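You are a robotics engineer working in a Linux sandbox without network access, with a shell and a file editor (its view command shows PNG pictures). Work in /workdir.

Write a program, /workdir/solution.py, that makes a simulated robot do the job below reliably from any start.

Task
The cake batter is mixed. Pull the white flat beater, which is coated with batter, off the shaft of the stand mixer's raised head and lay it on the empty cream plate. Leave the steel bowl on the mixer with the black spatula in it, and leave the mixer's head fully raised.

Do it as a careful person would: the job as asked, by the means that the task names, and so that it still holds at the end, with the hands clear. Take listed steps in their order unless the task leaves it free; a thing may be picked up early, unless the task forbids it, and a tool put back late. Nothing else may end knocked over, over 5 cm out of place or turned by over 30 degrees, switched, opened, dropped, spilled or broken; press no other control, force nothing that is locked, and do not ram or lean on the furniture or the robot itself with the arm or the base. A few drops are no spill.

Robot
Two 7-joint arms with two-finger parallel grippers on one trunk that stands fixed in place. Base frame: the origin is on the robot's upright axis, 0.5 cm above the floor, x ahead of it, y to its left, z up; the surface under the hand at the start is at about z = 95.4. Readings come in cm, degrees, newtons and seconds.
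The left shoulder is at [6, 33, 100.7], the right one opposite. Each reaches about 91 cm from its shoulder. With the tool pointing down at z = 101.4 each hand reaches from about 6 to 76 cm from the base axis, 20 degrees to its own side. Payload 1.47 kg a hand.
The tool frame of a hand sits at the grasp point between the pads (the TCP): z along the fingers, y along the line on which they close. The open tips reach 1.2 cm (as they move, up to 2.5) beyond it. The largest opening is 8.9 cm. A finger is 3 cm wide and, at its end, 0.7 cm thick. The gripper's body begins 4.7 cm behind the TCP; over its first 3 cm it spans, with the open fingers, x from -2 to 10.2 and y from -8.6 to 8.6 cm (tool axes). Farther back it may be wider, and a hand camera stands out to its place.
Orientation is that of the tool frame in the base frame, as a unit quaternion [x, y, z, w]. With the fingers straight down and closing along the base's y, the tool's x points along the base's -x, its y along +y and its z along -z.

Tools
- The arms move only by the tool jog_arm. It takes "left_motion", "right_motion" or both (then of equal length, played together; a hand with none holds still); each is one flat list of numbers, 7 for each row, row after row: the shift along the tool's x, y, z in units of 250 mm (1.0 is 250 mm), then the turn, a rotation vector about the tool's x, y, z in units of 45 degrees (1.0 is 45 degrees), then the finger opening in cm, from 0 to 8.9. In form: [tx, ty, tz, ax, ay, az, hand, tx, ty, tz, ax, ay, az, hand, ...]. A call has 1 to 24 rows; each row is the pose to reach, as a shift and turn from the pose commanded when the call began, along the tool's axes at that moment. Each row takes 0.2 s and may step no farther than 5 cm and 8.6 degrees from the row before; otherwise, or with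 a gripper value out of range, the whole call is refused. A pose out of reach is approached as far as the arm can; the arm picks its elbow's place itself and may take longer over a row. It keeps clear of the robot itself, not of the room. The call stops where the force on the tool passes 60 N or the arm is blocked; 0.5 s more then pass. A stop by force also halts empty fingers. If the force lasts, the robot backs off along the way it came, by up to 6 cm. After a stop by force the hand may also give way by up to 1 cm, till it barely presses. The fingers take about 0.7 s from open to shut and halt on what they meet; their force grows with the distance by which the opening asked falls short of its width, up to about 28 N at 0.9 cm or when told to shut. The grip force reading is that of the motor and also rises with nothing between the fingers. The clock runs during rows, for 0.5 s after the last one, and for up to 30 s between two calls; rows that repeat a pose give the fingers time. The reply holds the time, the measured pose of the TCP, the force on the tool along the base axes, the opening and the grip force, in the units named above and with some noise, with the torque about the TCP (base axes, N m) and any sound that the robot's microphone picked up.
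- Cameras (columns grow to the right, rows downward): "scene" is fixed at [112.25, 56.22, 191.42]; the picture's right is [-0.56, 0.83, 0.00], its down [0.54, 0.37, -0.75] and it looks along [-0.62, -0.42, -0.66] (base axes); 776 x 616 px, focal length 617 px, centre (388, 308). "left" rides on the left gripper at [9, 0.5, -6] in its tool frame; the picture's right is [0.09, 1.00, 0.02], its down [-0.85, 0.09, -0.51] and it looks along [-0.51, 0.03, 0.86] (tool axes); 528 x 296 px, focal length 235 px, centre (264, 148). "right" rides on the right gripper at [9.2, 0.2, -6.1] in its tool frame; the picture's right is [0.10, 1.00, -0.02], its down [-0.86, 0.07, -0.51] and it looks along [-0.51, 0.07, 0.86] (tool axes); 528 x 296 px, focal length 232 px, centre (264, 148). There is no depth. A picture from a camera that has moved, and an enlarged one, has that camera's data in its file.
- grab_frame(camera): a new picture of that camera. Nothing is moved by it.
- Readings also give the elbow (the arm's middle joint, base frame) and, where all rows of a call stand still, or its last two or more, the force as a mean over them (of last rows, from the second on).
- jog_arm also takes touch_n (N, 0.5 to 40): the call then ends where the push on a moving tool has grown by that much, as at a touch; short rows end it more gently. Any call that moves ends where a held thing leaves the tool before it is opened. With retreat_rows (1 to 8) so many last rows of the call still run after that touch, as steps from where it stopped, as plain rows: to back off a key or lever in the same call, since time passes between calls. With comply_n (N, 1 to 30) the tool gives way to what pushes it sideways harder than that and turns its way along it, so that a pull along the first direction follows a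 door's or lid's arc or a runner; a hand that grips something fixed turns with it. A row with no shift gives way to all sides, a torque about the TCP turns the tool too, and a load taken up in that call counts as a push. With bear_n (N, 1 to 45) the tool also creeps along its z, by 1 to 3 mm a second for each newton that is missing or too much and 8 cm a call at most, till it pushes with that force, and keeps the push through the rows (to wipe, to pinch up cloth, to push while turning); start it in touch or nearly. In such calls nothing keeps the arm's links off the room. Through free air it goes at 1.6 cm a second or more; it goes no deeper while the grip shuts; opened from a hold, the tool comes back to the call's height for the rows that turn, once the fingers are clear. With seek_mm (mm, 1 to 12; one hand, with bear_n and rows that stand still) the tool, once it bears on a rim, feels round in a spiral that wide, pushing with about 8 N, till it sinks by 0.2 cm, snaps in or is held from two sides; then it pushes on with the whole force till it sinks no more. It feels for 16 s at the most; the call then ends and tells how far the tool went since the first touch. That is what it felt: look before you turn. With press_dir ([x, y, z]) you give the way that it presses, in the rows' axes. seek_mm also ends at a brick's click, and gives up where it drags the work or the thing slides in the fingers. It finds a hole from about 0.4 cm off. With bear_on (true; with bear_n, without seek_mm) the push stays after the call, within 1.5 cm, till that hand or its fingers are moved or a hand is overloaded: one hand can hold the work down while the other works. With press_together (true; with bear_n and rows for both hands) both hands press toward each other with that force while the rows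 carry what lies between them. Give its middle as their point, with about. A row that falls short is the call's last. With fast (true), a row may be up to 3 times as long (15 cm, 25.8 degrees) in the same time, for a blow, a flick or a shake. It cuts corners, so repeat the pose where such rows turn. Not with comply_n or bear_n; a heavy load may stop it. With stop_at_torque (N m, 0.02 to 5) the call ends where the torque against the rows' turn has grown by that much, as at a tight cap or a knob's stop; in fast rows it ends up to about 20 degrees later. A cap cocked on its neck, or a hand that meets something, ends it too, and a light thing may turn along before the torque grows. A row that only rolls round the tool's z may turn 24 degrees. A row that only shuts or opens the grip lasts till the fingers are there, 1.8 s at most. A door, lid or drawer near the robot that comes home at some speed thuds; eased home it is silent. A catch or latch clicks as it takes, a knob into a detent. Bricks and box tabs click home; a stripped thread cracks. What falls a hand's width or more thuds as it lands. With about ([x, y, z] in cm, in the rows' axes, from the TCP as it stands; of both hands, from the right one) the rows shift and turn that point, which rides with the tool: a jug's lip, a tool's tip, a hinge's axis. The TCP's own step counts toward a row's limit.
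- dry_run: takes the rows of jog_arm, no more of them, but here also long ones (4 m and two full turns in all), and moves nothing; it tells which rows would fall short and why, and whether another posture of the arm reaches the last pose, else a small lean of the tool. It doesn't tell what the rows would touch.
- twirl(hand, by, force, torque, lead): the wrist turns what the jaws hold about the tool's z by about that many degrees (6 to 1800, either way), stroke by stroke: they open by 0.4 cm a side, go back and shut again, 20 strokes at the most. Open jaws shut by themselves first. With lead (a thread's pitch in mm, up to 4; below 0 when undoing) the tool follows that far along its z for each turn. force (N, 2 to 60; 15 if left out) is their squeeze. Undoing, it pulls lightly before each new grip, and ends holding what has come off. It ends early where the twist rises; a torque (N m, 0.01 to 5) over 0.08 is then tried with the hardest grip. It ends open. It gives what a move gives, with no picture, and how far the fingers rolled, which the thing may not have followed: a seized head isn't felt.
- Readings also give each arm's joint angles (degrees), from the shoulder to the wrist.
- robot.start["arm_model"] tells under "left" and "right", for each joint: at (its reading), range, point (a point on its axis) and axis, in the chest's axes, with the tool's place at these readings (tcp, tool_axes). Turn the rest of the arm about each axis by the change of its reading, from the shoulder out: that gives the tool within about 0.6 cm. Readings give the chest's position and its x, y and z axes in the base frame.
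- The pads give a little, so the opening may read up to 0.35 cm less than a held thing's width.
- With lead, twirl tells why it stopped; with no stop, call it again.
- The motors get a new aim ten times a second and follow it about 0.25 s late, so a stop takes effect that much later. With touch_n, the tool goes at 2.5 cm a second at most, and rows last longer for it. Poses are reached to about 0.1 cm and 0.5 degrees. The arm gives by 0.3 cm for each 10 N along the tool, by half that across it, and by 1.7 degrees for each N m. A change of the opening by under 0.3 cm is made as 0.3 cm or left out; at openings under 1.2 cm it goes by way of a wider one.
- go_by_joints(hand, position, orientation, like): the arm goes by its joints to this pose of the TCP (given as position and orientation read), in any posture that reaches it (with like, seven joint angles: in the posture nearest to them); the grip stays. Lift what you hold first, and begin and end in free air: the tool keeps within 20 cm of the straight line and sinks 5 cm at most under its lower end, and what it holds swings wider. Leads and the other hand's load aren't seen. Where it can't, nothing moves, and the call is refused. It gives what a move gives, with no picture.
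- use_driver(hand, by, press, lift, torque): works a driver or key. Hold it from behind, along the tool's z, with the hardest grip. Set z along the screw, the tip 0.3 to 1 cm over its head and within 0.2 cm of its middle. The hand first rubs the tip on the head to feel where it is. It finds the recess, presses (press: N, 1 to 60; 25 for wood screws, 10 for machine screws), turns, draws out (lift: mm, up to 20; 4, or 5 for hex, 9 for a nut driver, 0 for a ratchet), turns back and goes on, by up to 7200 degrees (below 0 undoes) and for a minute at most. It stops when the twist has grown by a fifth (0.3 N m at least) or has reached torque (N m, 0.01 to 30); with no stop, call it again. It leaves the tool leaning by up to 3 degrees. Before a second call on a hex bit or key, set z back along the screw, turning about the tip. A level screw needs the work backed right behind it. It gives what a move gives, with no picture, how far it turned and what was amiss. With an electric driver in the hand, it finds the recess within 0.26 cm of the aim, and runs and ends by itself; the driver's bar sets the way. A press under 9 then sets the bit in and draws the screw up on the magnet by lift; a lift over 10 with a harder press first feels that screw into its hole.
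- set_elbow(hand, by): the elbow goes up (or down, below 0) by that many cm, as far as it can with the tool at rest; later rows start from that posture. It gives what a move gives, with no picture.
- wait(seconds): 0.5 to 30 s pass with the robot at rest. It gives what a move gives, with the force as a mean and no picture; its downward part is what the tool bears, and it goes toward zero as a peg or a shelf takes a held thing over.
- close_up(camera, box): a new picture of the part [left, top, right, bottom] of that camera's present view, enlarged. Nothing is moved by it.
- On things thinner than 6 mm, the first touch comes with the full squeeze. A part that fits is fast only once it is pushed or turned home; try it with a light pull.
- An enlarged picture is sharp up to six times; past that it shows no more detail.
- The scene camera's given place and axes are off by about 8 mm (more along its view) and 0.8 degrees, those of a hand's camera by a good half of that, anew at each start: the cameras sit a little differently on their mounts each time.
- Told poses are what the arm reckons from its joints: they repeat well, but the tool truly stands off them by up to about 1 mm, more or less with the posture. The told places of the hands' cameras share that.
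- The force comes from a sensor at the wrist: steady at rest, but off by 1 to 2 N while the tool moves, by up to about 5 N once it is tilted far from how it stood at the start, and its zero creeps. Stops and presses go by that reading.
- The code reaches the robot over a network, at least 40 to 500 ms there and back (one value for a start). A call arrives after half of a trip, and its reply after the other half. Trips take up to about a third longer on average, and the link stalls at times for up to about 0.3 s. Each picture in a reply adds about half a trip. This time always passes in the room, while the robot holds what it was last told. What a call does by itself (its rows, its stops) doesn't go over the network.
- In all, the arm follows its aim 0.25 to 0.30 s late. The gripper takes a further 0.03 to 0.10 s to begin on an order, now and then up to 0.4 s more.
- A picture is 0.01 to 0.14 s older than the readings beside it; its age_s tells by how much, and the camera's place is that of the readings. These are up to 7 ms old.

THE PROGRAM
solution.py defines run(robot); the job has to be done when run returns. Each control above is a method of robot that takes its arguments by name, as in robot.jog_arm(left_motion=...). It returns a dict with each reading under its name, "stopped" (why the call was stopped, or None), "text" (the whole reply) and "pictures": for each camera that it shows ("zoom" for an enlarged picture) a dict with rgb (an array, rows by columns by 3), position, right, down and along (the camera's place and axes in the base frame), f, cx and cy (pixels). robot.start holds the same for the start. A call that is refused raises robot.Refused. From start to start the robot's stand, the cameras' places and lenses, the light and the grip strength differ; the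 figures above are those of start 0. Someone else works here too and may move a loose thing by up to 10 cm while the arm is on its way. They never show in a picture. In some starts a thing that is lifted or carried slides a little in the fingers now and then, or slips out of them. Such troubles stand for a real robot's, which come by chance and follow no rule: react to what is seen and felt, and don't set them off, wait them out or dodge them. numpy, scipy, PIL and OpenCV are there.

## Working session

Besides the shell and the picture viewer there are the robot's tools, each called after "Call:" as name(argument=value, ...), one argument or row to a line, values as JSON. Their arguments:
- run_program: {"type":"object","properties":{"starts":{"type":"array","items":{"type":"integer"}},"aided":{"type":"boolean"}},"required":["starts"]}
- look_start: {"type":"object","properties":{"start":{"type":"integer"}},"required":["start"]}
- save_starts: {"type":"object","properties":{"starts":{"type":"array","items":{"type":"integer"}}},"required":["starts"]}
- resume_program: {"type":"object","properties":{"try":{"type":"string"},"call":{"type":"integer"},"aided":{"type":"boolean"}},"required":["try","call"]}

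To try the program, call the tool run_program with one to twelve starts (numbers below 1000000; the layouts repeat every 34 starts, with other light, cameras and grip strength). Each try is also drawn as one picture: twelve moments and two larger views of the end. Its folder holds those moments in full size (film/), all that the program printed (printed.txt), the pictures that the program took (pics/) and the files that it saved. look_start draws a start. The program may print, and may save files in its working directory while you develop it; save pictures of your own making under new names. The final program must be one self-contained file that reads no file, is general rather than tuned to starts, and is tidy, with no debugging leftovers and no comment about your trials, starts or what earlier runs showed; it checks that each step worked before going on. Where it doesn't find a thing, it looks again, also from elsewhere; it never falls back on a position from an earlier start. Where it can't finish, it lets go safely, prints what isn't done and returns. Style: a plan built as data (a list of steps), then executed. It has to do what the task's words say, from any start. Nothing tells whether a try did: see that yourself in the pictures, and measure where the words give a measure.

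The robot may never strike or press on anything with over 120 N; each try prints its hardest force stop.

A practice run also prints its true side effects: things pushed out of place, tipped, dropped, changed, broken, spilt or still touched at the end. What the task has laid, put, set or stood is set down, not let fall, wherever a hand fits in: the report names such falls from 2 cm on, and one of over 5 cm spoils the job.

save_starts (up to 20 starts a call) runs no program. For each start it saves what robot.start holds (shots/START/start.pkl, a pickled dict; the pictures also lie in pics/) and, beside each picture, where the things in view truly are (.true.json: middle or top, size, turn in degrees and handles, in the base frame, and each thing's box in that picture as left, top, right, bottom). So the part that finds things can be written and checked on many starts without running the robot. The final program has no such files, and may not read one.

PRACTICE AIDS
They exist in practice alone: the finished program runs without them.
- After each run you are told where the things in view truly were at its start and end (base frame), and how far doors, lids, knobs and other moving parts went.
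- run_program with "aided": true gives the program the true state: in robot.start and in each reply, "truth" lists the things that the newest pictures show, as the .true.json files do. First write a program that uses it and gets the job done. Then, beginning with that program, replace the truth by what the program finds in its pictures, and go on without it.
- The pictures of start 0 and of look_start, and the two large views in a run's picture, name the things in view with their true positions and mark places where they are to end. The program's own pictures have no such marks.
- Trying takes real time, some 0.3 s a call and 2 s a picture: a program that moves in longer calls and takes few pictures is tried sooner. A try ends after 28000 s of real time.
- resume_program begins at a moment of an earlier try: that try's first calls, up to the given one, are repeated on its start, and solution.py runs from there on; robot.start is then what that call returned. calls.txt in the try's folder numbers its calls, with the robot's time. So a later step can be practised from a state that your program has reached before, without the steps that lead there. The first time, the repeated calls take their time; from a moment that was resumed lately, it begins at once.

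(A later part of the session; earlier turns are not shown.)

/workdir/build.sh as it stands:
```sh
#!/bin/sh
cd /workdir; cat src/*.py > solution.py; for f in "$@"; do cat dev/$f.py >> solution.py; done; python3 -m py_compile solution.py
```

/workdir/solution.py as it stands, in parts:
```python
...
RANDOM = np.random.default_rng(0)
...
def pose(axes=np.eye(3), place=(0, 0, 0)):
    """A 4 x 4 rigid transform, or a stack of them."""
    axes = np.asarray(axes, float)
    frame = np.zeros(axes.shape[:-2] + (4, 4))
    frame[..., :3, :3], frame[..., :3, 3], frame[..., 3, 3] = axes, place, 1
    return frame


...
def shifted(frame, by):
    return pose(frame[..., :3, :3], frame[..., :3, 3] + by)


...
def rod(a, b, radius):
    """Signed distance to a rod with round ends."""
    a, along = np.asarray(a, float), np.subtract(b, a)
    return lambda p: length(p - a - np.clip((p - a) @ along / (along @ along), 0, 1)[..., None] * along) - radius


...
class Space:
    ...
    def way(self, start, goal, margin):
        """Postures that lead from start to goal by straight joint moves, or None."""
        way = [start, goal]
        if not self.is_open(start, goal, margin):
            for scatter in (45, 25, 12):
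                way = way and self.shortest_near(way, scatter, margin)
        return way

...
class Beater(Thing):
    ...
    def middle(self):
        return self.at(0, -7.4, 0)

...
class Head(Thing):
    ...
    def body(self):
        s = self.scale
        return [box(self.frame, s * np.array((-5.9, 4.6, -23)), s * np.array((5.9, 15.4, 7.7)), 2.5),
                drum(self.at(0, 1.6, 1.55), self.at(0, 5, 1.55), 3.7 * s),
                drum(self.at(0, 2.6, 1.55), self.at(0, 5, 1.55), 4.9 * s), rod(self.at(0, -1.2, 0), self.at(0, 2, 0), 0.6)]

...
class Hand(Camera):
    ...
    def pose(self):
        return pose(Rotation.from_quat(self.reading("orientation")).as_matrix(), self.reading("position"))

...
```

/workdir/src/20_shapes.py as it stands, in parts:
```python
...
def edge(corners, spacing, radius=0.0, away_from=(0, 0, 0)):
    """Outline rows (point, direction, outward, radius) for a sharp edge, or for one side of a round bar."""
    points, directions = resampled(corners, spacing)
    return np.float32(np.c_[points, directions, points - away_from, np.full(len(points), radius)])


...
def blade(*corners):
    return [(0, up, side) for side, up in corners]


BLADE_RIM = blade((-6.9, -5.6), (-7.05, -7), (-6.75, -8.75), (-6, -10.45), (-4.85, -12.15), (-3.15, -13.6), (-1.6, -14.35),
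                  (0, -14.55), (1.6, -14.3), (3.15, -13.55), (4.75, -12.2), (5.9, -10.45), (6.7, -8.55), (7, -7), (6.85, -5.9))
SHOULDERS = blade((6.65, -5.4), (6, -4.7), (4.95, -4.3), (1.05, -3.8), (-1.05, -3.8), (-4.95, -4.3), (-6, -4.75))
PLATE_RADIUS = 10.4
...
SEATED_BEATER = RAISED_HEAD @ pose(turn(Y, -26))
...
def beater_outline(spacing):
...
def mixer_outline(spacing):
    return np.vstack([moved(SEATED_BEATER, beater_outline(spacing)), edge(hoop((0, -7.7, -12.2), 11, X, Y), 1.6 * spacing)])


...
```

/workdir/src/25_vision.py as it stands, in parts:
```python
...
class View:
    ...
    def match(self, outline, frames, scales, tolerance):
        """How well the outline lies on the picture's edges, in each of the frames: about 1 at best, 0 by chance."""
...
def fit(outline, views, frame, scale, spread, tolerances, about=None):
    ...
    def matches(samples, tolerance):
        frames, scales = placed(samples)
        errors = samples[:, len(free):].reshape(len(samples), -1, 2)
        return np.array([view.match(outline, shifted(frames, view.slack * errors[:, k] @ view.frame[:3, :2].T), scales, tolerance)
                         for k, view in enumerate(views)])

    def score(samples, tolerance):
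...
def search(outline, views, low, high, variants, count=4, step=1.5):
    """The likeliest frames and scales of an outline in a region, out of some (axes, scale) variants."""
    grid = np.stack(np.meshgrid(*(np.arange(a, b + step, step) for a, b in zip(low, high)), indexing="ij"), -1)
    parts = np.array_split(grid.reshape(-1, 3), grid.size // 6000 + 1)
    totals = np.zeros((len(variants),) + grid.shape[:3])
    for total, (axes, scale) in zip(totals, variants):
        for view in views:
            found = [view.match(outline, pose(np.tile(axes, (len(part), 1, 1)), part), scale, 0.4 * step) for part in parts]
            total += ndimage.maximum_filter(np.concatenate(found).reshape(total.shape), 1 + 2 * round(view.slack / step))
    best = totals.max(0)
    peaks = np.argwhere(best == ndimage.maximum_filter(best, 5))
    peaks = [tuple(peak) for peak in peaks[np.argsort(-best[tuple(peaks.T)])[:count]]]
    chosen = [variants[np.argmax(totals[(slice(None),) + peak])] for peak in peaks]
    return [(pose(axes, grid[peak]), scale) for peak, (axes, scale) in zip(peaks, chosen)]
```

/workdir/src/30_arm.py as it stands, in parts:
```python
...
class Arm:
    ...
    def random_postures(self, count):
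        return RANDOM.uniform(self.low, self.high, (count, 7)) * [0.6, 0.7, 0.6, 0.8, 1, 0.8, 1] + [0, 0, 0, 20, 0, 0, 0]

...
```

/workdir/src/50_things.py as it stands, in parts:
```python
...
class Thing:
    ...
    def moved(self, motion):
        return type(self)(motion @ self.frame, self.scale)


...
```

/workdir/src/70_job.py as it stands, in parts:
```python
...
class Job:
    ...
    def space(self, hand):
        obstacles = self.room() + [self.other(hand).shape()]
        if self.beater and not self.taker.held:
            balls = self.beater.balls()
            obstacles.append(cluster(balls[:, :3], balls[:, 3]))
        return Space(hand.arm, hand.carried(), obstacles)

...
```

```bash
cd /workdir && cat src/50_things.py src/60_robot.py
```

```text
# ---------------------------------------------------------------- the things

class Thing:
    """Something that was found: its frame, and its size against the drawings above."""

    def __init__(self, frame, scale):
        self.frame, self.scale, self.place = frame, scale, frame[:3, 3]

    def at(self, *point):
        return apply(self.frame, self.scale * np.array(point, float))

    def moved(self, motion):
        return type(self)(motion @ self.frame, self.scale)


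class Beater(Thing):
    """Origin at the sleeve's mouth, x across the blade's plane, y up the shaft."""

    def middle(self):
        return self.at(0, -7.4, 0)

    def tip(self):
        return self.at(0, -14.5, 0)

    def balls(self):
        rim = resampled(BLADE_RIM + SHOULDERS, 1.2)[0]
        inside = [(0, a, b) for a in (-7, -9, -11, -12.5) for b in (-3, -1, 1, 3)]
        centres = np.vstack([rim, inside, span((0, -0.8, 0), (0, -5, 0), 5)])
        radii = np.r_[np.full(len(centres) - 5, 0.6), np.ones(5)]
        return np.c_[apply(self.frame, self.scale * centres), self.scale * radii]

    def grasp(self, roll, pitch):
        """A tool pose on the sleeve, camera over the blade: rolled round it from square on, and pitched to its mouth."""
        z = turn(Y, roll) @ turn(Z, pitch) @ X
        return self.frame @ pose(tool_axes(z, -Y), -GRIP_BELOW_MOUTH * self.scale * Y - GRIP_AHEAD * z)

    def swung(self, angle):
        """The beater in a tool's frame, after it has pivoted between the pads, away from the camera."""
        return self.moved(pivot(GRIP_AHEAD * Z, turn(Y, -angle)))


class Head(Thing):
    """Origin at the mouth of the seated beater's sleeve, y up the shaft, z toward the nose."""

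    def sinking(self, angles):
        """The head's motion as it sinks on its hinge."""
        return pivot(self.at(0, 1, -15.4), turn(self.frame[:3, 0], angles))

    def body(self):
        s = self.scale
        return [box(self.frame, s * np.array((-5.9, 4.6, -23)), s * np.array((5.9, 15.4, 7.7)), 2.5),
                drum(self.at(0, 1.6, 1.55), self.at(0, 5, 1.55), 3.7 * s),
                drum(self.at(0, 2.6, 1.55), self.at(0, 5, 1.55), 4.9 * s), rod(self.at(0, -1.2, 0), self.at(0, 2, 0), 0.6)]

    def press(self, swing, tilt):
        """A tool pose with the edge of the shut fingertips on the nose."""
        axes = tool_axes(turn(Z, swing) @ turn(Y, tilt) @ X, Z)
        return self.frame @ pose(axes, self.scale * np.array((0, 11.3, 7.6)) + axes @ (1.5, 0, -2.5))


class Mixer(Thing):
    """Origin at the mouth of the seated beater's sleeve, y level toward the column, z up."""

    def __init__(self, frame, scale):
        super().__init__(frame, scale)
        self.head = Head(frame @ RAISED_HEAD, scale)
        self.seated = Beater(frame @ SEATED_BEATER, scale)
        self.across, self.up_shaft, self.to_nose = self.head.frame[:3, :3].T

    def block(self, low, high):
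        return box(self.frame, self.scale * np.array(low), self.scale * np.array(high))

    def stand(self):
        """Column, foot, bowl and spatula."""
        return [self.block((-5.5, 3.5, -34), (5.5, 18, -8.5)), self.block((-10.7, -17, -34), (10.7, 21, -30)),
                drum(self.at(0, -7.7, -34), self.at(0, -7.7, -12), 11.2 * self.scale),
                rod(self.at(-2.9, -14, -16.6), self.at(-5.8, -21.8, -4.8), 1.3)]

    def surroundings(self):
        """Room left for whatever else stands on the counter: behind the mixer, beyond it and past the board."""
        return [self.block((-18, 26, -34), (90, 90, 12)), self.block((20, -8, -34), (90, 90, -16)),
                self.block((-32, -160, -34), (90, -76, -12))]

    def worktop(self, height):
        return self.block((-32, -200, -130), (120, 200, -33.9 + height))


class Plate(Thing):
    """Origin at the middle of the rim."""

    def gap(self, frame, balls):
        """How high some balls in a frame are over the dish, or over the utensils that may lie round it."""
        centres = apply(frame, balls[:, :3]) - self.frame[:3, 3]
        surface = np.interp(length(centres[..., :2]) / self.scale, (5.5, 10.4, 12, 14), (-1.5, 0, 0, 4.5))
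        return np.min(centres[..., 2] - self.scale * surface - balls[:, 3], -1)


# ---------------------------------------------------------------- the robot

class Trouble(Exception):
    """A step did not work."""


class Refusal(Trouble):
    """A move was not made, because the robot or the planner saw no way to make it."""


class Link:
    """Makes the robot's calls and keeps its latest readings."""

    def __init__(self, robot):
        self.robot, self.readings = robot, dict(robot.start)

    def call(self, control, **arguments):
        try:
            reply = getattr(self.robot, control)(**arguments)
        except self.robot.Refused as refusal:
            raise Refusal(f"{control} was refused: {refusal}") from None
        self.readings.update(reply)
        return reply


class Camera:
    def __init__(self, link, name, slack):
        self.link, self.name, self.slack, self.fix = link, name, slack, np.eye(4)

    def view(self, picture):
        return View(picture, self.slack, self.fix)

    def picture(self):
        return self.link.call("grab_frame", camera=self.name)["pictures"][self.name]

    def look(self, at=None, radius=0):
        """A new view: the whole picture, or a close-up of a ball round a point if that is in sight."""
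        whole = self.view(self.picture())
        if at is None:
            return whole
        size, middle = np.array(whole.rgb.shape[1::-1]), whole.project(at)
        half = np.abs(whole.project(at + radius * np.vstack([np.eye(3), -np.eye(3)])) - middle).max() * size / size[1]
        if np.any(middle < 0) or np.any(middle > size) or half[1] > 0.4 * size[1]:
            return whole
        middle = np.clip(middle, half, size - half)
        reply = self.link.call("close_up", camera=self.name, box=[int(v) for v in (*(middle - half), *(middle + half))])
        return self.view(reply["pictures"]["zoom"])


class SceneCamera(Camera):
    def __init__(self, link):
        super().__init__(link, "scene", 1.5)

    def align(self, outline, thing):
        """Correct the camera's told place by the outline of a thing whose place the hand cameras have found."""
        view = View(self.picture(), 0)
        seen, _, match = best_fit(outline, [view], [(thing.frame, thing.scale)] * 4, (1.5, 1.5, 1.5, 0, 0, 0.8, 0),
                                  (1.5, 0.6, 0.25), pose(view.frame[:3, :3], thing.place))
        if match[0] > 0.45:
            self.fix, self.slack = thing.frame @ np.linalg.inv(seen), 0.5


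class Hand(Camera):
    """An arm with its gripper and camera. In a tight place it keeps the poses that lead out again."""

    def __init__(self, link, name):
        super().__init__(link, name, 0.6)
        self.arm, self.opening, self.held, self.way_out = Arm(link.readings, name), FULL_OPENING, None, []
        self.mount = View(link.robot.start["pictures"][name], 0, np.linalg.inv(self.pose))
        self.finger_views = [self.mount]

    def reading(self, what):
        return np.array(self.link.readings[f"{self.name}_{what}"], float)

    @property
    def pose(self):
        return pose(Rotation.from_quat(self.reading("orientation")).as_matrix(), self.reading("position"))

    @property
    def joints(self):
        return self.reading("joint angles")

    def carried(self):
        return np.vstack([gripper_balls(self.reading("gripper_width"))] + ([self.held.balls()] if self.held else []))

    def shape(self, postures=None):
        """The arm as an obstacle, as it stands or in some postures."""
        centres, radii = self.arm.balls(self.joints[None] if postures is None else postures, self.carried())
        return cluster(centres.reshape(-1, 3), np.tile(radii, len(centres)))

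    def view(self, picture):
        return View(picture, self.slack, self.pose @ self.fix @ np.linalg.inv(self.pose))

    def calibrate(self):
        """Find where the camera truly sits from where it sees the open fingers."""
        self.finger_views = self.finger_views[-3:] + [View(self.picture(), 0, np.linalg.inv(self.pose))]
        guesses = [(pose(place=k * self.mount.frame[:3, 2]), 1) for k in (-1.5, -0.7, 0, 0.7, 1.5)]
        seen, _, match = best_fit(FINGERS_OUTLINE, self.finger_views, guesses, (0.3, 0.3, 0.3, 0, 0, 0, 0), (0.2, 0.1, 0.05))
        if match.max() > 0.3:
            self.fix, self.slack = np.linalg.inv(seen), 0.2

    def vantages(self, eyes, target):
        """Tool poses that put the camera at one of the eyes, facing the target, either way up."""
        poses = []
        for eye in eyes:
            along = unit(np.subtract(target, eye))
            right = unit(np.cross(along, Z))
            rolled = np.c_[right, np.cross(along, right), along] @ turn(Z, (-30, 0, 30, 150, 180, 210))
            poses += list(pose(rolled, eye) @ np.linalg.inv(self.mount.frame))
        return np.array(poses)

    def is_empty(self):
        return self.reading("gripper_width") < 0.3

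    def act(self, control, **arguments):
        reply = self.link.call(control, **arguments)
        if self.held and self.is_empty():
            self.held = None
            raise Trouble("the beater slipped out of the fingers")
        return reply

    def rows(self, shifts, turns=(0, 0, 0), **options):
        """One jog; shifts and turns are in the tool's axes."""
        shifts = np.array(shifts, float)
        table = np.c_[shifts / 25, np.broadcast_to(turns, shifts.shape) / 45, np.full(len(shifts), self.opening)]
        return self.act("jog_arm", **{f"{self.name}_motion": table.ravel().tolist()}, **options)

    def glide(self, target, step=2.0, **options):
        """Go straight to a pose; tells whether something stopped the hand."""
        for _ in range(6):
            change = np.linalg.inv(self.pose) @ target
            twist = Rotation.from_matrix(change[:3, :3]).as_rotvec(degrees=True)
            count = int(max(length(change[:3, 3]) / step, length(twist) / min(7, 5 * step))) + 1
            shares = np.arange(1, min(count, 24) + 1)[:, None] / count
            if self.rows(shares * change[:3, 3], shares * twist, **options)["stopped"]:
                return True
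            if count <= 24:
                break
        return False

    def reach(self, target, step=2.0, **options):
        if self.glide(target, step, **options) or length(self.pose[:3, 3] - target[:3, 3]) > 1:
            raise Trouble(f"the {self.name} hand did not get where it was sent")

    def nudge(self, by, tilt=0):
        """Shift the commanded pose a little (base axes) and tilt it about the pads, then rest; gives the force."""
        shares = np.array((0.5, 1, 1, 1, 1))[:, None]
        self.rows(shares * (by @ self.pose[:3, :3]), shares * tilt * Y, about=[0, 0, 1])
        return self.reading("contact_force")

    def settle(self):
        """Rest a moment; gives the force on the tool."""
        self.act("wait", seconds=0.5)
        return self.reading("contact_force")

    def set_fingers(self, opening):
        if opening != self.opening:
            self.opening = opening
            self.rows(np.zeros((3, 3)))

    def withdraw(self):
        while self.way_out:
            self.glide(self.way_out.pop(0), 1.2)

    def travel(self, space, goal):
        """Go to a posture along a free way, in short hops so that the arm keeps to that way."""
        for margin in (3, 2.5, 2, 2, 1.5, 1):
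            way = space.way(self.joints, goal, margin)
            if way and all(self.hop(hop) for leg in zip(way, way[1:]) for hop in space.hops(*leg, 18 if self.held else 40)):
                return
        raise Refusal(f"the {self.name} arm found no free way")

    def hop(self, joints):
        """Go to a nearby posture; tells whether the arm took that one, and not another with the same tool pose."""
        tool = self.arm.forward(joints[None])[0][0]
        try:
            stopped = self.act("go_by_joints", hand=self.name, position=tool[:3, 3].tolist(), like=joints.tolist(),
                               orientation=Rotation.from_matrix(tool[:3, :3]).as_quat().tolist())["stopped"]
        except Refusal:
            stopped = self.glide(tool)
        if stopped:
            raise Trouble(f"the {self.name} arm met something")
        return np.abs(self.joints - joints).max() < 20
```

```bash
cd /workdir && cat src/70_job.py
```

```text
# ---------------------------------------------------------------- the job

class Stage(Enum):
    """Where the beater is."""

    ON_SHAFT = "still on the shaft"
    UNDER_HEAD = "held under the mixer's head"
    HELD = "in the hand"
    LOOSE = "out of the hand, but was not seen on the plate"
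    ASTRAY = "not well on the plate"
    ON_PLATE = "on the plate"


class Job:
    """What is known of the room, and the steps of the job."""

    def __init__(self, robot):
        self.link = Link(robot)
        self.scene, self.left, self.right = SceneCamera(self.link), Hand(self.link, "left"), Hand(self.link, "right")
        self.taker, self.stage = self.right, Stage.ON_SHAFT
        self.mixer = self.head = self.plate = self.beater = None
        self.grip = self.grip_postures = self.grasp = self.rest = self.laying = None

    # ---- moving about

    def other(self, hand):
        return self.left if hand is self.right else self.right

    def room(self, clutter=7):
        """The obstacles that stand still, with things up to some height lying anywhere on the counter."""
        if self.mixer is None:
            return [box(pose(), (25, -200, 0), (200, 200, 108)), box(pose(), (42, -200, 0), (200, 200, 152))]
        return self.head.body() + self.mixer.stand() + self.mixer.surroundings() + [self.mixer.worktop(clutter)]

    def space(self, hand):
        obstacles = self.room() + [self.other(hand).shape()]
        if self.beater and not self.taker.held:
            balls = self.beater.balls()
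            obstacles.append(cluster(balls[:, :3], balls[:, 3]))
        return Space(hand.arm, hand.carried(), obstacles)

    def travel(self, hand, goal):
        hand.withdraw()
        hand.travel(self.space(hand), goal)

    def face(self, hand, target, eyes):
        """Bring a hand's camera to one of the eyes, the first ones being the better, if there is a way."""
        hand.set_fingers(FULL_OPENING)
        poses = hand.vantages(eyes, target)
        costs = np.repeat(15 * np.arange(len(eyes)), len(poses) // len(eyes))
        choice = self.space(hand).choose(poses[:, None], costs, hand.joints, 2.5)
        if choice:
            with suppress(Refusal):
                self.travel(hand, choice[1][0])
        hand.settle()

    def overlook(self, hand, target, bearing=0):
        """Bring a hand's camera over a place on the counter, from its shoulder's side."""
        home = unit((hand.arm.points[0] - target) * (1, 1, 0))
        self.face(hand, target, [target + far * turn(Z, bearing + aside) @ home + up * Z
                                 for far in (24, 34, 44, 56) for aside, up in ((0, 30), (15, 40), (-15, 40))])

    def back_off(self):
        """After a setback: take the hands out of tight places, and see that the head has not sunk."""
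        with suppress(Trouble):
            if self.taker.way_out and not self.taker.held:
                self.taker.set_fingers(3)
        for hand in (self.taker, self.other(self.taker)):
            with suppress(Trouble):
                hand.withdraw()
        if self.stage in (Stage.UNDER_HEAD, Stage.HELD) and not self.taker.held:
            self.stage = Stage.LOOSE
        elif self.stage is Stage.ON_SHAFT and self.grasp is not None:
            with suppress(Trouble):
                self.check_head()

    # ---- finding things

    def find_mixer(self):
        headings = [(turn(Z, heading), 0.96) for heading in (-8, 8, 24)]
        cameras = (self.left, self.right, self.scene)
        for height, aside, least in ((134, 0, 0.46), (145, 8, 0.42), (126, -8, 0.36)):
            for hand, y in ((self.right, -18), (self.left, 24)):
                self.face(hand, (62, 15 + aside, 118), [(x, y + aside, height + up) for x in (24, 28, 20) for up in (0, 5)])
                hand.calibrate()
            views = [camera.look() for camera in cameras]
            guesses = search(mixer_outline(2.5), views, (40, -10, 105), (92, 50, 145), headings, 14)
            frame, scale, _ = best_fit(mixer_outline(1), views, guesses, (1, 1, 1, 0, 0, 6, 0.05), (1, 0.5, 0.25))
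            views = [camera.look(Mixer(frame, scale).at(0, -6, -6), 13) for camera in cameras]
            frame, scale, match = best_fit(mixer_outline(0.6), views, [(frame, scale)] * 3,
                                           (0.4, 0.4, 0.4, 0, 0, 2, 0.015), (0.3, 0.15, 0.1))
            if match.mean() > least:
                self.mixer = Mixer(frame, scale)
                self.head, self.beater = self.mixer.head, self.mixer.seated
                return
        raise Trouble("the mixer was not found")

    def spot_plate(self, known=None):
        """Look for the plate's rim in front of the mixer, or round where it was; gives the plate or None."""
        views = [camera.look() for camera in (self.left, self.right, self.scene)]
        if known:
            middle, extent, sizes, spread = known.place, (18, 18, 0), (known.scale,), (1, 1, 0, 0, 0, 0, 0)
        else:
            middle, extent = self.mixer.at(3, -47, -30.7), (30, 27, 0.75)
            sizes, spread = self.mixer.scale * np.array((0.95, 1.05)), (1, 1, 0.6, 0, 0, 0, 0.03)
        guesses = search(plate_outline(2), views, middle - extent, middle + extent, [(np.eye(3), size) for size in sizes])
        frame, scale, match = best_fit(plate_outline(1), views, guesses, spread, (1, 0.5, 0.25))
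        seen = match.max() > 0.5 if known else np.median(match) > 0.55
        return Plate(frame, scale) if seen else None

    def find_plate(self):
        for aside, bearing in ((0, 0), (-12, 25), (12, -25)):
            self.overlook(self.right, self.mixer.at(3, aside - 44, -31), bearing)
            self.right.calibrate()
            if aside:
                self.overlook(self.left, self.mixer.at(3, aside - 44, -31))
            self.plate = self.spot_plate()
            if self.plate:
                rim = hoop(apply(np.linalg.inv(self.mixer.frame), self.plate.place), PLATE_RADIUS * self.plate.scale, X, Y)
                self.scene.align(np.vstack([mixer_outline(1), edge(rim / self.mixer.scale, 1)]), self.mixer)
                return
        raise Trouble("the plate was not found")

    def plate_has_moved(self):
        """Look at the plate again, and bring the free hand's camera over it if it can't be seen."""
        for bearing in (None, 0, 25, -25):
            if bearing is not None:
                self.overlook(self.other(self.taker), self.plate.place, bearing)
            plate = self.spot_plate(self.plate)
            if plate:
                if length(plate.place - self.plate.place) < 2:
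                    return False
                self.plate = plate
                return True
        raise Trouble("the plate was lost from sight")

    def measure_beater(self, guess, views, spread, least):
        """Fit the beater closely, near a guess."""
        frame, scale, match = best_fit(beater_outline(0.5), views, [(guess.frame, guess.scale)] * 3, spread,
                                       (0.8 * spread[0], 0.2, 0.1))
        if match.mean() < least:
            raise Trouble("the beater is not where it was expected")
        return Beater(frame, scale)

    def measure_held(self):
        """See how the beater sits in the fingers: it may have pivoted or slid between the pads."""
        hand, held = self.taker, self.taker.held
        views = [hand.look(), self.scene.look(apply(hand.pose, held.middle()), 14)]
        pinch = hand.pose @ pose(tool_axes(Y, held.frame[:3, 1]), GRIP_AHEAD * Z)
        fits = [fit(beater_outline(0.7), views, hand.pose @ held.swung(swing).frame, held.scale,
                    (0.4, 0.4, 0.03, 4, 0, 6, 0), (0.5, 0.25, 0.12), pinch) for swing in (0, 0, -12, 12, 25, 40, 55, 70, 85)]
        frame, scale, match = fits[np.argmax([found[2].sum() + 0.08 * (k < 2) for k, found in enumerate(fits)])]
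        if match.mean() > 0.2:
            hand.held = Beater(np.linalg.inv(hand.pose) @ frame, scale)

    def likely_lyings(self):
        """Guesses at the loose beater: where it was last known to be, then wherever it may lie, seen from several sides."""
        flat = [(turn(Z, heading) @ turn(Y, face), self.beater.scale) for heading in range(0, 360, 15) for face in (-90, 90)]
        middle, extent = self.mixer.at(-3, -40, -31.3), (28, 28, 0.75)
        self.overlook(self.taker, self.beater.middle() if self.stage is Stage.ASTRAY else self.plate.place)
        yield self.beater
        for bearing in (0, 30, -30):
            self.overlook(self.taker, middle, bearing)
            views = [camera.look() for camera in (self.taker, self.scene)]
            guesses = search(beater_outline(1.5), views, middle - extent, middle + extent, flat, 6)
            yield Beater(*best_fit(beater_outline(1), views, guesses, (1, 1, 1, 8, 8, 8, 0), (1, 0.5, 0.25))[:2])

    def find_beater(self):
        for guess in self.likely_lyings():
            views = [camera.look(guess.middle(), 13) for camera in (self.taker, self.scene)]
            with suppress(Trouble):
                self.beater = self.measure_beater(guess, views, (1, 1, 1, 8, 8, 8, 0), 0.42)
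                return
        raise Trouble("the beater was not found")

    def check_beater(self):
        self.plate = self.spot_plate(self.plate) or self.plate
        off = self.beater.middle() - self.plate.place
        if length(off[:2]) < 4.5 * self.plate.scale and abs(off[2]) < 2.5:
            self.stage = Stage.ON_PLATE
            return
        self.stage = Stage.ON_SHAFT if length(self.beater.place - self.mixer.place) < 3 else Stage.ASTRAY
        raise Trouble(f"the beater is {self.stage.value}")

    # ---- the mixer's head

    def head_has_sunk(self):
        """Compare the head in the scene camera's picture with how it stood at the start."""
        raised, angles = self.mixer.head, np.arange(0, 57, 0.5)
        outline = self.scene.view(self.link.robot.start["pictures"]["scene"]).trace(raised.body()[0])
        match = self.scene.look().match(outline, raised.sinking(angles), 1, 0.2) if len(outline) > 100 else np.zeros(1)
        has_sunk = match.max() > max(match[0] + 0.15, 0.4)
        self.head = raised.moved(raised.sinking(angles[match.argmax()])) if has_sunk else raised
        return has_sunk

    def reach_nose(self, others):
        """Bring the shut left fingers in front of the head's nose."""
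        hand, head = self.left, self.head
        hand.set_fingers(0)
        leans = list(product((-30, -15, 0, 15, 30), (9, 16, 24, 32)))
        routes = [[shifted(head.press(*lean), k * head.frame[:3, 2]) for k in (3.5, 6)] for lean in leans]
        space = Space(hand.arm, hand.carried(), self.room() + [others])
        choice = space.choose(routes, [abs(swing) + abs(tilt - 24) for swing, tilt in leans], hand.joints, 1.0)
        if choice is None:
            raise Trouble("the mixer's head is out of reach")
        self.travel(hand, choice[1][1])
        return routes[choice[0]][0]

    def press_nose(self, over):
        """Touch the nose and press the head back against its stop."""
        hand, (_, up_shaft, to_nose) = self.left, self.head.frame[:3, :3].T
        hand.way_out = [over, backed(over, 14)]
        hand.reach(over)
        wanted = hand.settle() + STEADY_FORCE * unit(to_nose - 0.2 * up_shaft)
        if not hand.glide(shifted(over, -5 * to_nose), 0.25, touch_n=5):
            raise Trouble("the fingers did not meet the mixer's head")
        lacking = wanted - hand.reading("contact_force")
        for _ in range(12):
            lacking = wanted - hand.nudge(-lacking / ARM_STIFFNESS)
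            if lacking @ to_nose < 3:
                return
        if lacking @ to_nose > STEADY_FORCE / 2:
            raise Trouble("the mixer's head gives way")

    def steady_head(self):
        over = self.reach_nose(self.right.shape(self.grip_postures[:5]))
        self.measure_beater(self.beater, [self.scene.look(self.beater.middle(), 12)], (0.3, 0, 0, 0, 0, 0, 0), 0.2)
        self.press_nose(over)

    def release_head(self):
        self.left.withdraw()

    def check_head(self):
        if self.head_has_sunk():
            self.press_nose(self.reach_nose(self.right.shape()))
            self.release_head()
            if self.head_has_sunk():
                raise Trouble("the mixer's head has sunk")

    # ---- taking the beater

    def lift(self):
        return self.mixer.frame[:3, :3] @ (0, -2, 6)

    def try_grips(self, hand, grips, best, exits, room):
        """Settle on the (roll, pitch) near the best one with which the hand can get to the sleeve and away again."""
        grasps = [self.beater.grasp(*grip) for grip in grips]
        routes = [[backed(grasp, back) for back in (0, 7, 15, 7)] + [shifted(grasp, by) for by in exits] for grasp in grasps]
        space = Space(hand.arm, gripper_balls(APPROACH_OPENING), room)
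        choice = space.choose(routes, 8 * np.abs(np.subtract(grips, best)).sum(1), hand.joints, 0.7)
        if choice:
            self.taker, self.grip, self.grip_postures = hand, grips[choice[0]], choice[1]
        return choice is not None

    def choose_grip(self):
        """The right hand takes the beater if it can; the farther the plate, the more it has to lean over it."""
        off = -PULL_LENGTH * self.mixer.up_shaft
        distance = length(self.plate.place - self.right.arm.points[1])
        leaning = np.interp(distance, (70, 84), (27, 45)), np.interp(distance, (76, 86), (6, -4))
        options = ((self.right, list(product(range(24, 55, 6), (-6, 0, 6, 12))), leaning),
                   (self.left, list(product(range(28, 34), (LEVER_PITCH,))), (30, LEVER_PITCH)),
                   (self.left, list(product(range(12, 49, 6), (LEVER_PITCH,))), (30, LEVER_PITCH)))
        if not any(self.try_grips(*option, (off, off + self.lift()), self.room()) for option in options):
            raise Trouble("the beater is out of reach")

    def choose_grip_from_above(self):
        x, y, z = -self.beater.frame[2, :3]
        plumb = np.degrees((np.arctan2(-z, x), np.arcsin(y)))
        grips = plumb + list(product((-8, 0, 8), (-24, -12, 0, 12, 24)))
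        if not self.try_grips(self.taker, grips, plumb, (HOVER * Z,), self.room(-3)):
            raise Trouble("the beater is out of reach")

    def approach_sleeve(self):
        """Bring the open fingers up to the sleeve, looking at it twice on the way."""
        hand, views = self.taker, []
        hand.set_fingers(FULL_OPENING)
        self.travel(hand, self.grip_postures[2])
        hand.settle()
        hand.calibrate()
        hand.opening = APPROACH_OPENING
        for back in (5.5, 4.5):
            views.append(hand.look())
            self.beater = self.measure_beater(self.beater, views, (0.4, 0.4, 0.4, 0, 2, 0, 0), 0.25)
            hand.way_out.insert(0, hand.pose)
            hand.reach(backed(self.beater.grasp(*self.grip), back))
            hand.settle()

    def straddle_sleeve(self):
        if self.taker.glide(self.beater.grasp(*self.grip), 0.4, touch_n=6):
            raise Trouble("the fingers met something beside the sleeve")
        self.rest = self.taker.settle()

    def straddle_lying_sleeve(self):
        """Go down till the fingertips meet what the beater lies on."""
        grasp = self.beater.grasp(*self.grip)
        self.taker.set_fingers(3.2)
        self.taker.glide(grasp, 0.25, touch_n=4)
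        if length(self.taker.pose[:3, 3] - grasp[:3, 3]) > 1.5:
            raise Trouble("the fingers did not get round the sleeve")

    def feel_for_hub(self):
        hand = self.taker
        hand.opening = 3
        hand.reach(backed(hand.pose, 0.5), 0.3)
        if not hand.glide(shifted(hand.pose, 2.8 * self.mixer.up_shaft), 0.12, touch_n=2.5):
            raise Trouble("the fingers did not meet the hub")
        hand.nudge(-0.15 * self.mixer.up_shaft)

    def grip_sleeve(self):
        hand = self.taker
        hand.set_fingers(0)
        self.grasp = hand.pose
        if abs(hand.reading("gripper_width") - 2 * self.beater.scale) > 0.4:
            raise Trouble("the fingers did not close on the sleeve")

    def take_hold(self, stage):
        self.taker.held, self.taker.way_out, self.stage = self.beater.moved(np.linalg.inv(self.grasp)), [], stage

    def drawn(self):
        """How the pads have moved since they closed on the sleeve."""
        return apply(self.taker.pose, GRIP_AHEAD * Z) - apply(self.grasp, GRIP_AHEAD * Z)

    def draw(self, by, tilt=0):
        """Draw the gripped sleeve a little down the shaft, giving way sideways; tells the pull and how far it has come."""
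        hand, up = self.taker, self.mixer.up_shaft
        load = hand.reading("contact_force") - self.rest
        side = load - (load @ up) * up - SIDE_FORCE[hand.name] * self.mixer.across
        load = hand.nudge(side / (1.5 * ARM_STIFFNESS) - by * up, tilt) - self.rest
        if hand.is_empty():
            raise Trouble("the fingers slid off the sleeve")
        return load @ up, -self.drawn() @ up

    def offset_hub(self):
        """Levering drags the hub round a little, so turn it as far the other way first."""
        for _ in range(16):
            load = self.taker.nudge(0.06 * self.mixer.across) - self.rest
            if self.drawn() @ self.mixer.across > 0.03 or length(load) > 15:
                return

    def lever(self):
        """Rock the fingers on the hub's edge, which unseats the beater with no more pull than the head bears."""
        pull = gone = angle = 0
        for mark in (0.6, 0.8, 1.0, 1.2):
            while gone < mark and angle < 25 and length(self.taker.reading("moment")) < 3:
                pull, gone = self.draw((LONE_PULL - pull) / 20, 0.9)
                angle += 0.9
            for _ in range(4):
                if gone > 1 and pull < 3:
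                    return
                pull, gone = self.draw((LONE_PULL - pull) / 20, -1.5)
                angle -= 1.5

    def pull(self):
        """Draw the beater down the shaft till it hangs free; if it sticks, push it home again so that it can be let go."""
        hand = self.taker
        limit, way = (STEADIED_PULL, PULL_LENGTH) if hand is self.right else (LONE_PULL + 1, PULL_LENGTH + 1.5)
        pull, gone = self.draw(0.15)
        for _ in range(45):
            if gone > way - 0.3 or pull > limit:
                break
            pull, gone = self.draw(0.15 if gone < 1.5 else way - gone)
        if pull > 2 or gone < 2:
            for _ in range(4):
                hand.nudge((hand.reading("contact_force") - self.rest) / ARM_STIFFNESS - self.drawn())
            raise Trouble("the beater did not come off")
        self.take_hold(Stage.UNDER_HEAD)

    def lift_clear(self):
        hand, below = self.taker, self.taker.pose
        if hand.glide(shifted(below, self.lift()), 0.5, touch_n=8):
            hand.glide(shifted(below, -self.mixer.up_shaft), 0.5, touch_n=8)
            raise Trouble("the beater catches on something")
        self.stage = Stage.HELD

    def pick_up(self):
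        self.take_hold(Stage.HELD)
        self.taker.reach(shifted(self.taker.pose, HOVER * Z), 0.5, touch_n=8)

    # ---- laying it on the plate

    def layings(self, held):
        """Tool poses in which the beater lies about flat and just meets the plate, and how poor each of them is."""
        inward = unit((self.taker.arm.points[0] - self.plate.place) * (1, 1, 0))
        heading, nod, bank, short = np.transpose(list(product(range(0, 360, 15), (0, 6), (-24, -12, 0, 12, 24), (0, 1.5, 3))))
        axes = turn(Z, heading) @ turn(X, nod) @ turn(Y, bank + 90 * np.sign(held.frame[2, 0]))
        tools = pose(axes, self.plate.place + np.outer(short, inward)) @ np.linalg.inv(pose(held.frame[:3, :3], held.middle()))
        sink = np.minimum(self.plate.gap(tools, held.balls()), self.plate.gap(tools, gripper_balls(2 * held.scale + 1)))
        fall = np.maximum(0.4 * self.plate.scale - sink, 0)
        kept = (tools[:, :3, 2] @ inward < 0.3) & (fall < 3.5)
        return shifted(tools, np.outer(-sink, Z))[kept], (60 * fall + 40 * short)[kept]

    def make_way(self):
        """The right hand leaves the room over the plate to the left one."""
        _, y, z = self.plate.place
        self.face(self.right, self.plate.place, [(x, y - 28, z + up) for x in (36, 30) for up in (34, 42)])

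    def carry(self):
        """Hover over the plate. A beater that hangs askew is to meet it tip first and pivot back as the hand sinks."""
        hand, held = self.taker, self.taker.held
        space = Space(hand.arm, hand.carried()[:3], self.room(6))
        swung = np.degrees(np.arctan2(-held.frame[2, 1], -held.frame[0, 1]))
        for back in (swung - min(swung, 20), swung - 30, swung):
            tools, costs = self.layings(held.swung(-back))
            arc = [held.swung(-back).tip() - held.swung(-back * k).tip() for k in (0, 0.33, 0.67, 1)]
            for batch in np.array_split(np.argsort(costs), len(costs) // 80 + 1)[:len(costs)]:
                paths = tools[batch, None] @ pose(np.tile(np.eye(3), (4, 1, 1)), arc)
                routes = np.stack([paths[:, -1], paths[:, 0], shifted(paths[:, 0], HOVER * Z)], 1)
                choice = space.choose(routes, costs[batch], hand.joints, 1.0, 10)
                if choice:
                    self.laying = paths[choice[0]]
                    self.travel(hand, choice[1][2])
                    return
        raise Trouble("the plate is out of reach")

    def line_up(self):
        """Aim anew if the plate has been moved or the beater has shifted in the fingers."""
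        for _ in range(4):
            self.taker.settle()
            before = self.taker.held.middle()
            self.measure_held()
            if not self.plate_has_moved() and length(self.taker.held.middle() - before) < 1:
                return
            self.carry()

    def lower(self):
        hand, end = self.taker, self.laying[-1]
        hand.way_out = [hand.pose]
        for tool in self.laying:
            if length(tool[:3, 3] + 2 * Z - hand.pose[:3, 3]) > 1:
                hand.glide(shifted(tool, 2 * Z), 0.5, touch_n=6)
        if not hand.glide(shifted(end, -3 * Z), 0.25, touch_n=4) or hand.pose[2, 3] > end[2, 3] + 3:
            raise Trouble("the plate was not felt where it was seen")

    def check_plate(self):
        if self.plate_has_moved():
            raise Trouble("the plate is no longer where it was")

    def let_go(self):
        hand = self.taker
        self.beater, hand.held, self.stage = hand.held.moved(hand.pose), None, Stage.LOOSE
        hand.opening = hand.reading("gripper_width") + 1
        hand.nudge(0.25 * Z)
        hand.way_out = [backed(hand.pose, 4), shifted(backed(hand.pose, 8), 8 * Z)]
        hand.withdraw()

    def put_down_short(self):
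        """When giving up: set a held beater down as near to the plate as the arm can."""
        for _ in range(5):
            if not self.taker.held:
                return
            with suppress(Trouble):
                self.carry()
                self.lower()
                self.let_go()
            inward = unit((self.taker.arm.points[0] - self.plate.place) * (1, 1, 0))
            self.plate = self.plate.moved(pose(place=4 * inward))


# ---------------------------------------------------------------- the plan

Step = namedtuple("Step", "stage name action taker", defaults=[None])

# A step is taken while the beater is at its stage and, where it names one, if that hand takes the beater.
PLAN = [
    Step(Stage.ON_SHAFT, "find the mixer", Job.find_mixer),
    Step(Stage.ON_SHAFT, "find the plate", Job.find_plate),
    Step(Stage.ON_SHAFT, "choose a grip", Job.choose_grip),
    Step(Stage.ON_SHAFT, "steady the mixer's head", Job.steady_head, "right"),
    Step(Stage.ON_SHAFT, "reach for the beater's sleeve", Job.approach_sleeve),
    Step(Stage.ON_SHAFT, "put the fingers round the sleeve", Job.straddle_sleeve),
    Step(Stage.ON_SHAFT, "feel for the hub", Job.feel_for_hub, "left"),
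    Step(Stage.ON_SHAFT, "grip the sleeve", Job.grip_sleeve),
    Step(Stage.ON_SHAFT, "ease the hub round", Job.offset_hub, "left"),
    Step(Stage.ON_SHAFT, "ease the beater out of its seat", Job.lever, "left"),
    Step(Stage.ON_SHAFT, "pull the beater off", Job.pull),
    Step(Stage.UNDER_HEAD, "let go of the head", Job.release_head, "right"),
    Step(Stage.UNDER_HEAD, "lift the beater clear", Job.lift_clear),
    Step(Stage.ASTRAY, "look at the stray beater", Job.find_beater),
    Step(Stage.ASTRAY, "choose a grip on it", Job.choose_grip_from_above),
    Step(Stage.ASTRAY, "reach for it", Job.approach_sleeve),
    Step(Stage.ASTRAY, "lower the fingers round its sleeve", Job.straddle_lying_sleeve),
    Step(Stage.ASTRAY, "grip the sleeve again", Job.grip_sleeve),
    Step(Stage.ASTRAY, "pick the beater up", Job.pick_up),
    Step(Stage.HELD, "see how the beater is held", Job.measure_held),
    Step(Stage.HELD, "make way", Job.make_way, "left"),
    Step(Stage.HELD, "carry the beater to the plate", Job.carry),
    Step(Stage.HELD, "line it up", Job.line_up),
    Step(Stage.HELD, "lower it onto the plate", Job.lower),
    Step(Stage.HELD, "see that the plate is under it", Job.check_plate),
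    Step(Stage.HELD, "let go of it", Job.let_go),
    Step(Stage.LOOSE, "find the beater", Job.find_beater),
    Step(Stage.LOOSE, "see it lie on the plate", Job.check_beater),
    Step(Stage.ON_PLATE, "see that the head is fully raised", Job.check_head),
]


def execute(plan, job):
    """Take the steps that apply, in order; tells whether all of them worked."""
    for step in plan:
        if step.stage is job.stage and step.taker in (None, job.taker.name):
            try:
                step.action(job)
            except Trouble as trouble:
                print(f"could not {step.name}: {trouble}")
                job.back_off()
                return False
    return True


def run(robot):
    job = Job(robot)
    if any(execute(PLAN, job) for _ in range(ATTEMPTS)):
        print("done: the beater lies on the plate")
    elif job.stage is Stage.ON_PLATE:
        print("not done: the mixer's head is not fully raised")
    else:
        job.put_down_short()
        print(f"not done: the beater is {job.stage.value}")
```

```bash
cd /workdir && cat > dev/unused.py <<'EOF'
import ast, re, sys
src=open('solution.py').read()
t=ast.parse(src)
names=set()
for n in ast.walk(t):
    if isinstance(n,(ast.FunctionDef,ast.ClassDef)): names.add(n.name)
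    if isinstance(n,ast.Import):
        for a in n.names: names.add(a.asname or a.name)
    if isinstance(n,ast.ImportFrom):
        for a in n.names: names.add(a.asname or a.name)
    if isinstance(n,ast.Name) and isinstance(n.ctx,ast.Store): names.add(n.id)
    if isinstance(n,ast.Attribute) and isinstance(n.ctx,ast.Store): names.add(n.attr)
loads=set()
for n in ast.walk(t):
    if isinstance(n,ast.Name) and isinstance(n.ctx,ast.Load): loads.add(n.id)
    if isinstance(n,ast.Attribute) and isinstance(n.ctx,ast.Load): loads.add(n.attr)
print(sorted(names-loads))
for f in ast.walk(t):
    if isinstance(f,ast.FunctionDef):
        st={n.id for n in ast.walk(f) if isinstance(n,ast.Name) and isinstance(n.ctx,ast.Store)}|{a.arg for a in f.args.args}
        ld={n.id for n in ast.walk(f) if isinstance(n,ast.Name) and isinstance(n.ctx,ast.Load)}
        if st-ld-{'_','self'}: print(f.name, st-ld-{'_','self'})
EOF
python dev/unused.py; awk 'length>120{print FILENAME": "FNR": "length}' src/*.py; grep -n "open(\|pickle\|truth\|imwrite" solution.py
```

```text
['_']
src/20_shapes.py: 39: 123
src/20_shapes.py: 40: 127
src/20_shapes.py: 61: 124
src/25_vision.py: 95: 130
src/25_vision.py: 119: 124
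src/25_vision.py: 120: 121
src/30_arm.py: 60: 121
src/50_things.py: 33: 121
src/50_things.py: 53: 123
src/60_robot.py: 98: 125
src/60_robot.py: 169: 124
src/70_job.py: 84: 124
src/70_job.py: 106: 122
src/70_job.py: 119: 123
src/70_job.py: 151: 125
src/70_job.py: 157: 124
src/70_job.py: 158: 125
src/70_job.py: 248: 125
src/70_job.py: 324: 123
src/70_job.py: 354: 123
src/70_job.py: 384: 126
src/70_job.py: 386: 127
422:    def is_open(self, a, b, margin):
462:        if not self.is_open(start, goal, margin):
475:        is_open = cache(lambda a, b: self.is_open(nodes[a], nodes[b], margin))
483:            blocked = [leg for leg in zip(route, route[1:]) if not is_open(*leg)]
```

```bash
cd /workdir && cp -r src src_bak5 && cp solution.py /tmp/before.py && python - <<'EOF'
import re
def sub(f, a, b):
    p='src/'+f; s=open(p).read(); assert s.count(a)==1,(f,a,s.count(a)); open(p,'w').write(s.replace(a,b))
sub('20_shapes.py','''BLADE_RIM = blade((-6.9, -5.6), (-7.05, -7), (-6.75, -8.75), (-6, -10.45), (-4.85, -12.15), (-3.15, -13.6), (-1.6, -14.35),
                  (0, -14.55), (1.6, -14.3), (3.15, -13.55), (4.75, -12.2), (5.9, -10.45), (6.7, -8.55), (7, -7), (6.85, -5.9))''',
'''BLADE_RIM = blade((-6.9, -5.6), (-7.05, -7), (-6.75, -8.75), (-6, -10.45), (-4.85, -12.15),
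                  (-3.15, -13.6), (-1.6, -14.35), (0, -14.55), (1.6, -14.3), (3.15, -13.55),
                  (4.75, -12.2), (5.9, -10.45), (6.7, -8.55), (7, -7), (6.85, -5.9))''')
sub('20_shapes.py','''    return np.vstack([moved(SEATED_BEATER, beater_outline(spacing)), edge(''','''    return np.vstack([moved(SEATED_BEATER, beater_outline(spacing)),
                      edge(''')
sub('25_vision.py','''        return np.array([view.match(outline, shifted(frames, view.slack * errors[:, k] @ view.frame[:3, :2].T), scales, tolerance)
                         for k, view in enumerate(views)])''','''        return np.array([
            view.match(outline, shifted(frames, view.slack * errors[:, k] @ view.frame[:3, :2].T), scales, tolerance)
            for k, view in enumerate(views)])''')
sub('25_vision.py','''scale, 0.4 * step) for part in parts]''','''scale, 0.4 * step)
                     for part in parts]''')
sub('25_vision.py','''reshape(total.shape), 1 + 2''','''reshape(total.shape),
                                            1 + 2''')
sub('30_arm.py','''        return RANDOM.uniform(self.low, self.high, (count, 7)) * [0.6, 0.7, 0.6, 0.8, 1, 0.8, 1] + [0, 0, 0, 20, 0, 0, 0]''',
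'''        return (RANDOM.uniform(self.low, self.high, (count, 7)) * [0.6, 0.7, 0.6, 0.8, 1, 0.8, 1]
                + [0, 0, 0, 20, 0, 0, 0])''')
sub('50_things.py','''        """A tool pose on the sleeve, camera over the blade: rolled round it from square on, and pitched to its mouth."""''',
'''        """A tool pose on the sleeve, camera over the blade: rolled round it from square on, pitched to its mouth."""''')
sub('50_things.py','''4.9 * s), rod(''','''4.9 * s),
                rod(''')
sub('60_robot.py','''(0.3, 0.3, 0.3, 0, 0, 0, 0), (0.2, 0.1, 0.05))''','''(0.3, 0.3, 0.3, 0, 0, 0, 0),
                                  (0.2, 0.1, 0.05))''')
sub('60_robot.py','''zip(way, way[1:]) for hop in space.hops''','''zip(way, way[1:])
                           for hop in space.hops''')
sub('70_job.py','''(62, 15 + aside, 118), [(x''','''(62, 15 + aside, 118),
                          [(x''')
sub('70_job.py','''middle + extent, [(np.eye(3), size)''','''middle + extent,
                         [(np.eye(3), size)''')
sub('70_job.py','''self.plate.place), PLATE_RADIUS * self.plate.scale, X, Y)''','''self.plate.place),
                           PLATE_RADIUS * self.plate.scale, X, Y)''')
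sub('70_job.py','''"""Guesses at the loose beater: where it was last known to be, then wherever it may lie, seen from several sides."""''',
'''"""Guesses at the loose beater: where it was last known to be, then wherever it is seen from several sides."""''')
sub('70_job.py','''self.beater.scale) for heading in range(0, 360, 15) for face''','''self.beater.scale)
                for heading in range(0, 360, 15) for face''')
sub('70_job.py','''pinch) for swing in (0, 0''','''pinch)
                for swing in (0, 0''')
EOF
awk 'length>120{print FILENAME": "FNR": "$0}' src/*.py
```

```text
src/70_job.py: 253:         routes = [[backed(grasp, back) for back in (0, 7, 15, 7)] + [shifted(grasp, by) for by in exits] for grasp in grasps]
src/70_job.py: 329:         """Draw the gripped sleeve a little down the shaft, giving way sideways; tells the pull and how far it has come."""
src/70_job.py: 359:         """Draw the beater down the shaft till it hangs free; if it sticks, push it home again so that it can be let go."""
src/70_job.py: 389:         heading, nod, bank, short = np.transpose(list(product(range(0, 360, 15), (0, 6), (-24, -12, 0, 12, 24), (0, 1.5, 3))))
src/70_job.py: 391:         tools = pose(axes, self.plate.place + np.outer(short, inward)) @ np.linalg.inv(pose(held.frame[:3, :3], held.middle()))
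```

```bash
cd /workdir && python - <<'EOF'
def sub(f, a, b):
    p='src/'+f; s=open(p).read(); assert s.count(a)==1,(f,a,s.count(a)); open(p,'w').write(s.replace(a,b))
sub('70_job.py','''for by in exits] for grasp in grasps]''','''for by in exits]
                  for grasp in grasps]''')
sub('70_job.py','''tells the pull and how far it has come."""''','''tells the pull and the way made."""''')
sub('70_job.py','''push it home again so that it can be let go."""''','''push it home again before giving up."""''')
sub('70_job.py','''np.transpose(list(product(range(0, 360, 15), (0, 6), (-24''','''np.transpose(
            list(product(range(0, 360, 15), (0, 6), (-24''')
sub('70_job.py','''tools = pose(axes, self.plate.place + np.outer(short, inward)) @ np.linalg.inv(pose(held.frame[:3, :3], held.middle()))''',
'''tools = (pose(axes, self.plate.place + np.outer(short, inward))
                 @ np.linalg.inv(pose(held.frame[:3, :3], held.middle())))''')
EOF
./build.sh; awk 'length>120' solution.py | wc -l; python - <<'EOF'
import ast
def strip(p):
    t=ast.parse(open(p).read())
    for n in ast.walk(t):
        if isinstance(n,(ast.FunctionDef,ast.ClassDef,ast.Module)) and ast.get_docstring(n): n.body[0].value.value=''
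    return ast.dump(t)
print(strip('/tmp/before.py')==strip('/workdir/solution.py'))
EOF
tail -12 solution.py
```

```text
0
True
    return True


def run(robot):
    job = Job(robot)
    if any(execute(PLAN, job) for _ in range(ATTEMPTS)):
        print("done: the beater lies on the plate")
    elif job.stage is Stage.ON_PLATE:
        print("not done: the mixer's head is not fully raised")
    else:
        job.put_down_short()
        print(f"not done: the beater is {job.stage.value}")
```

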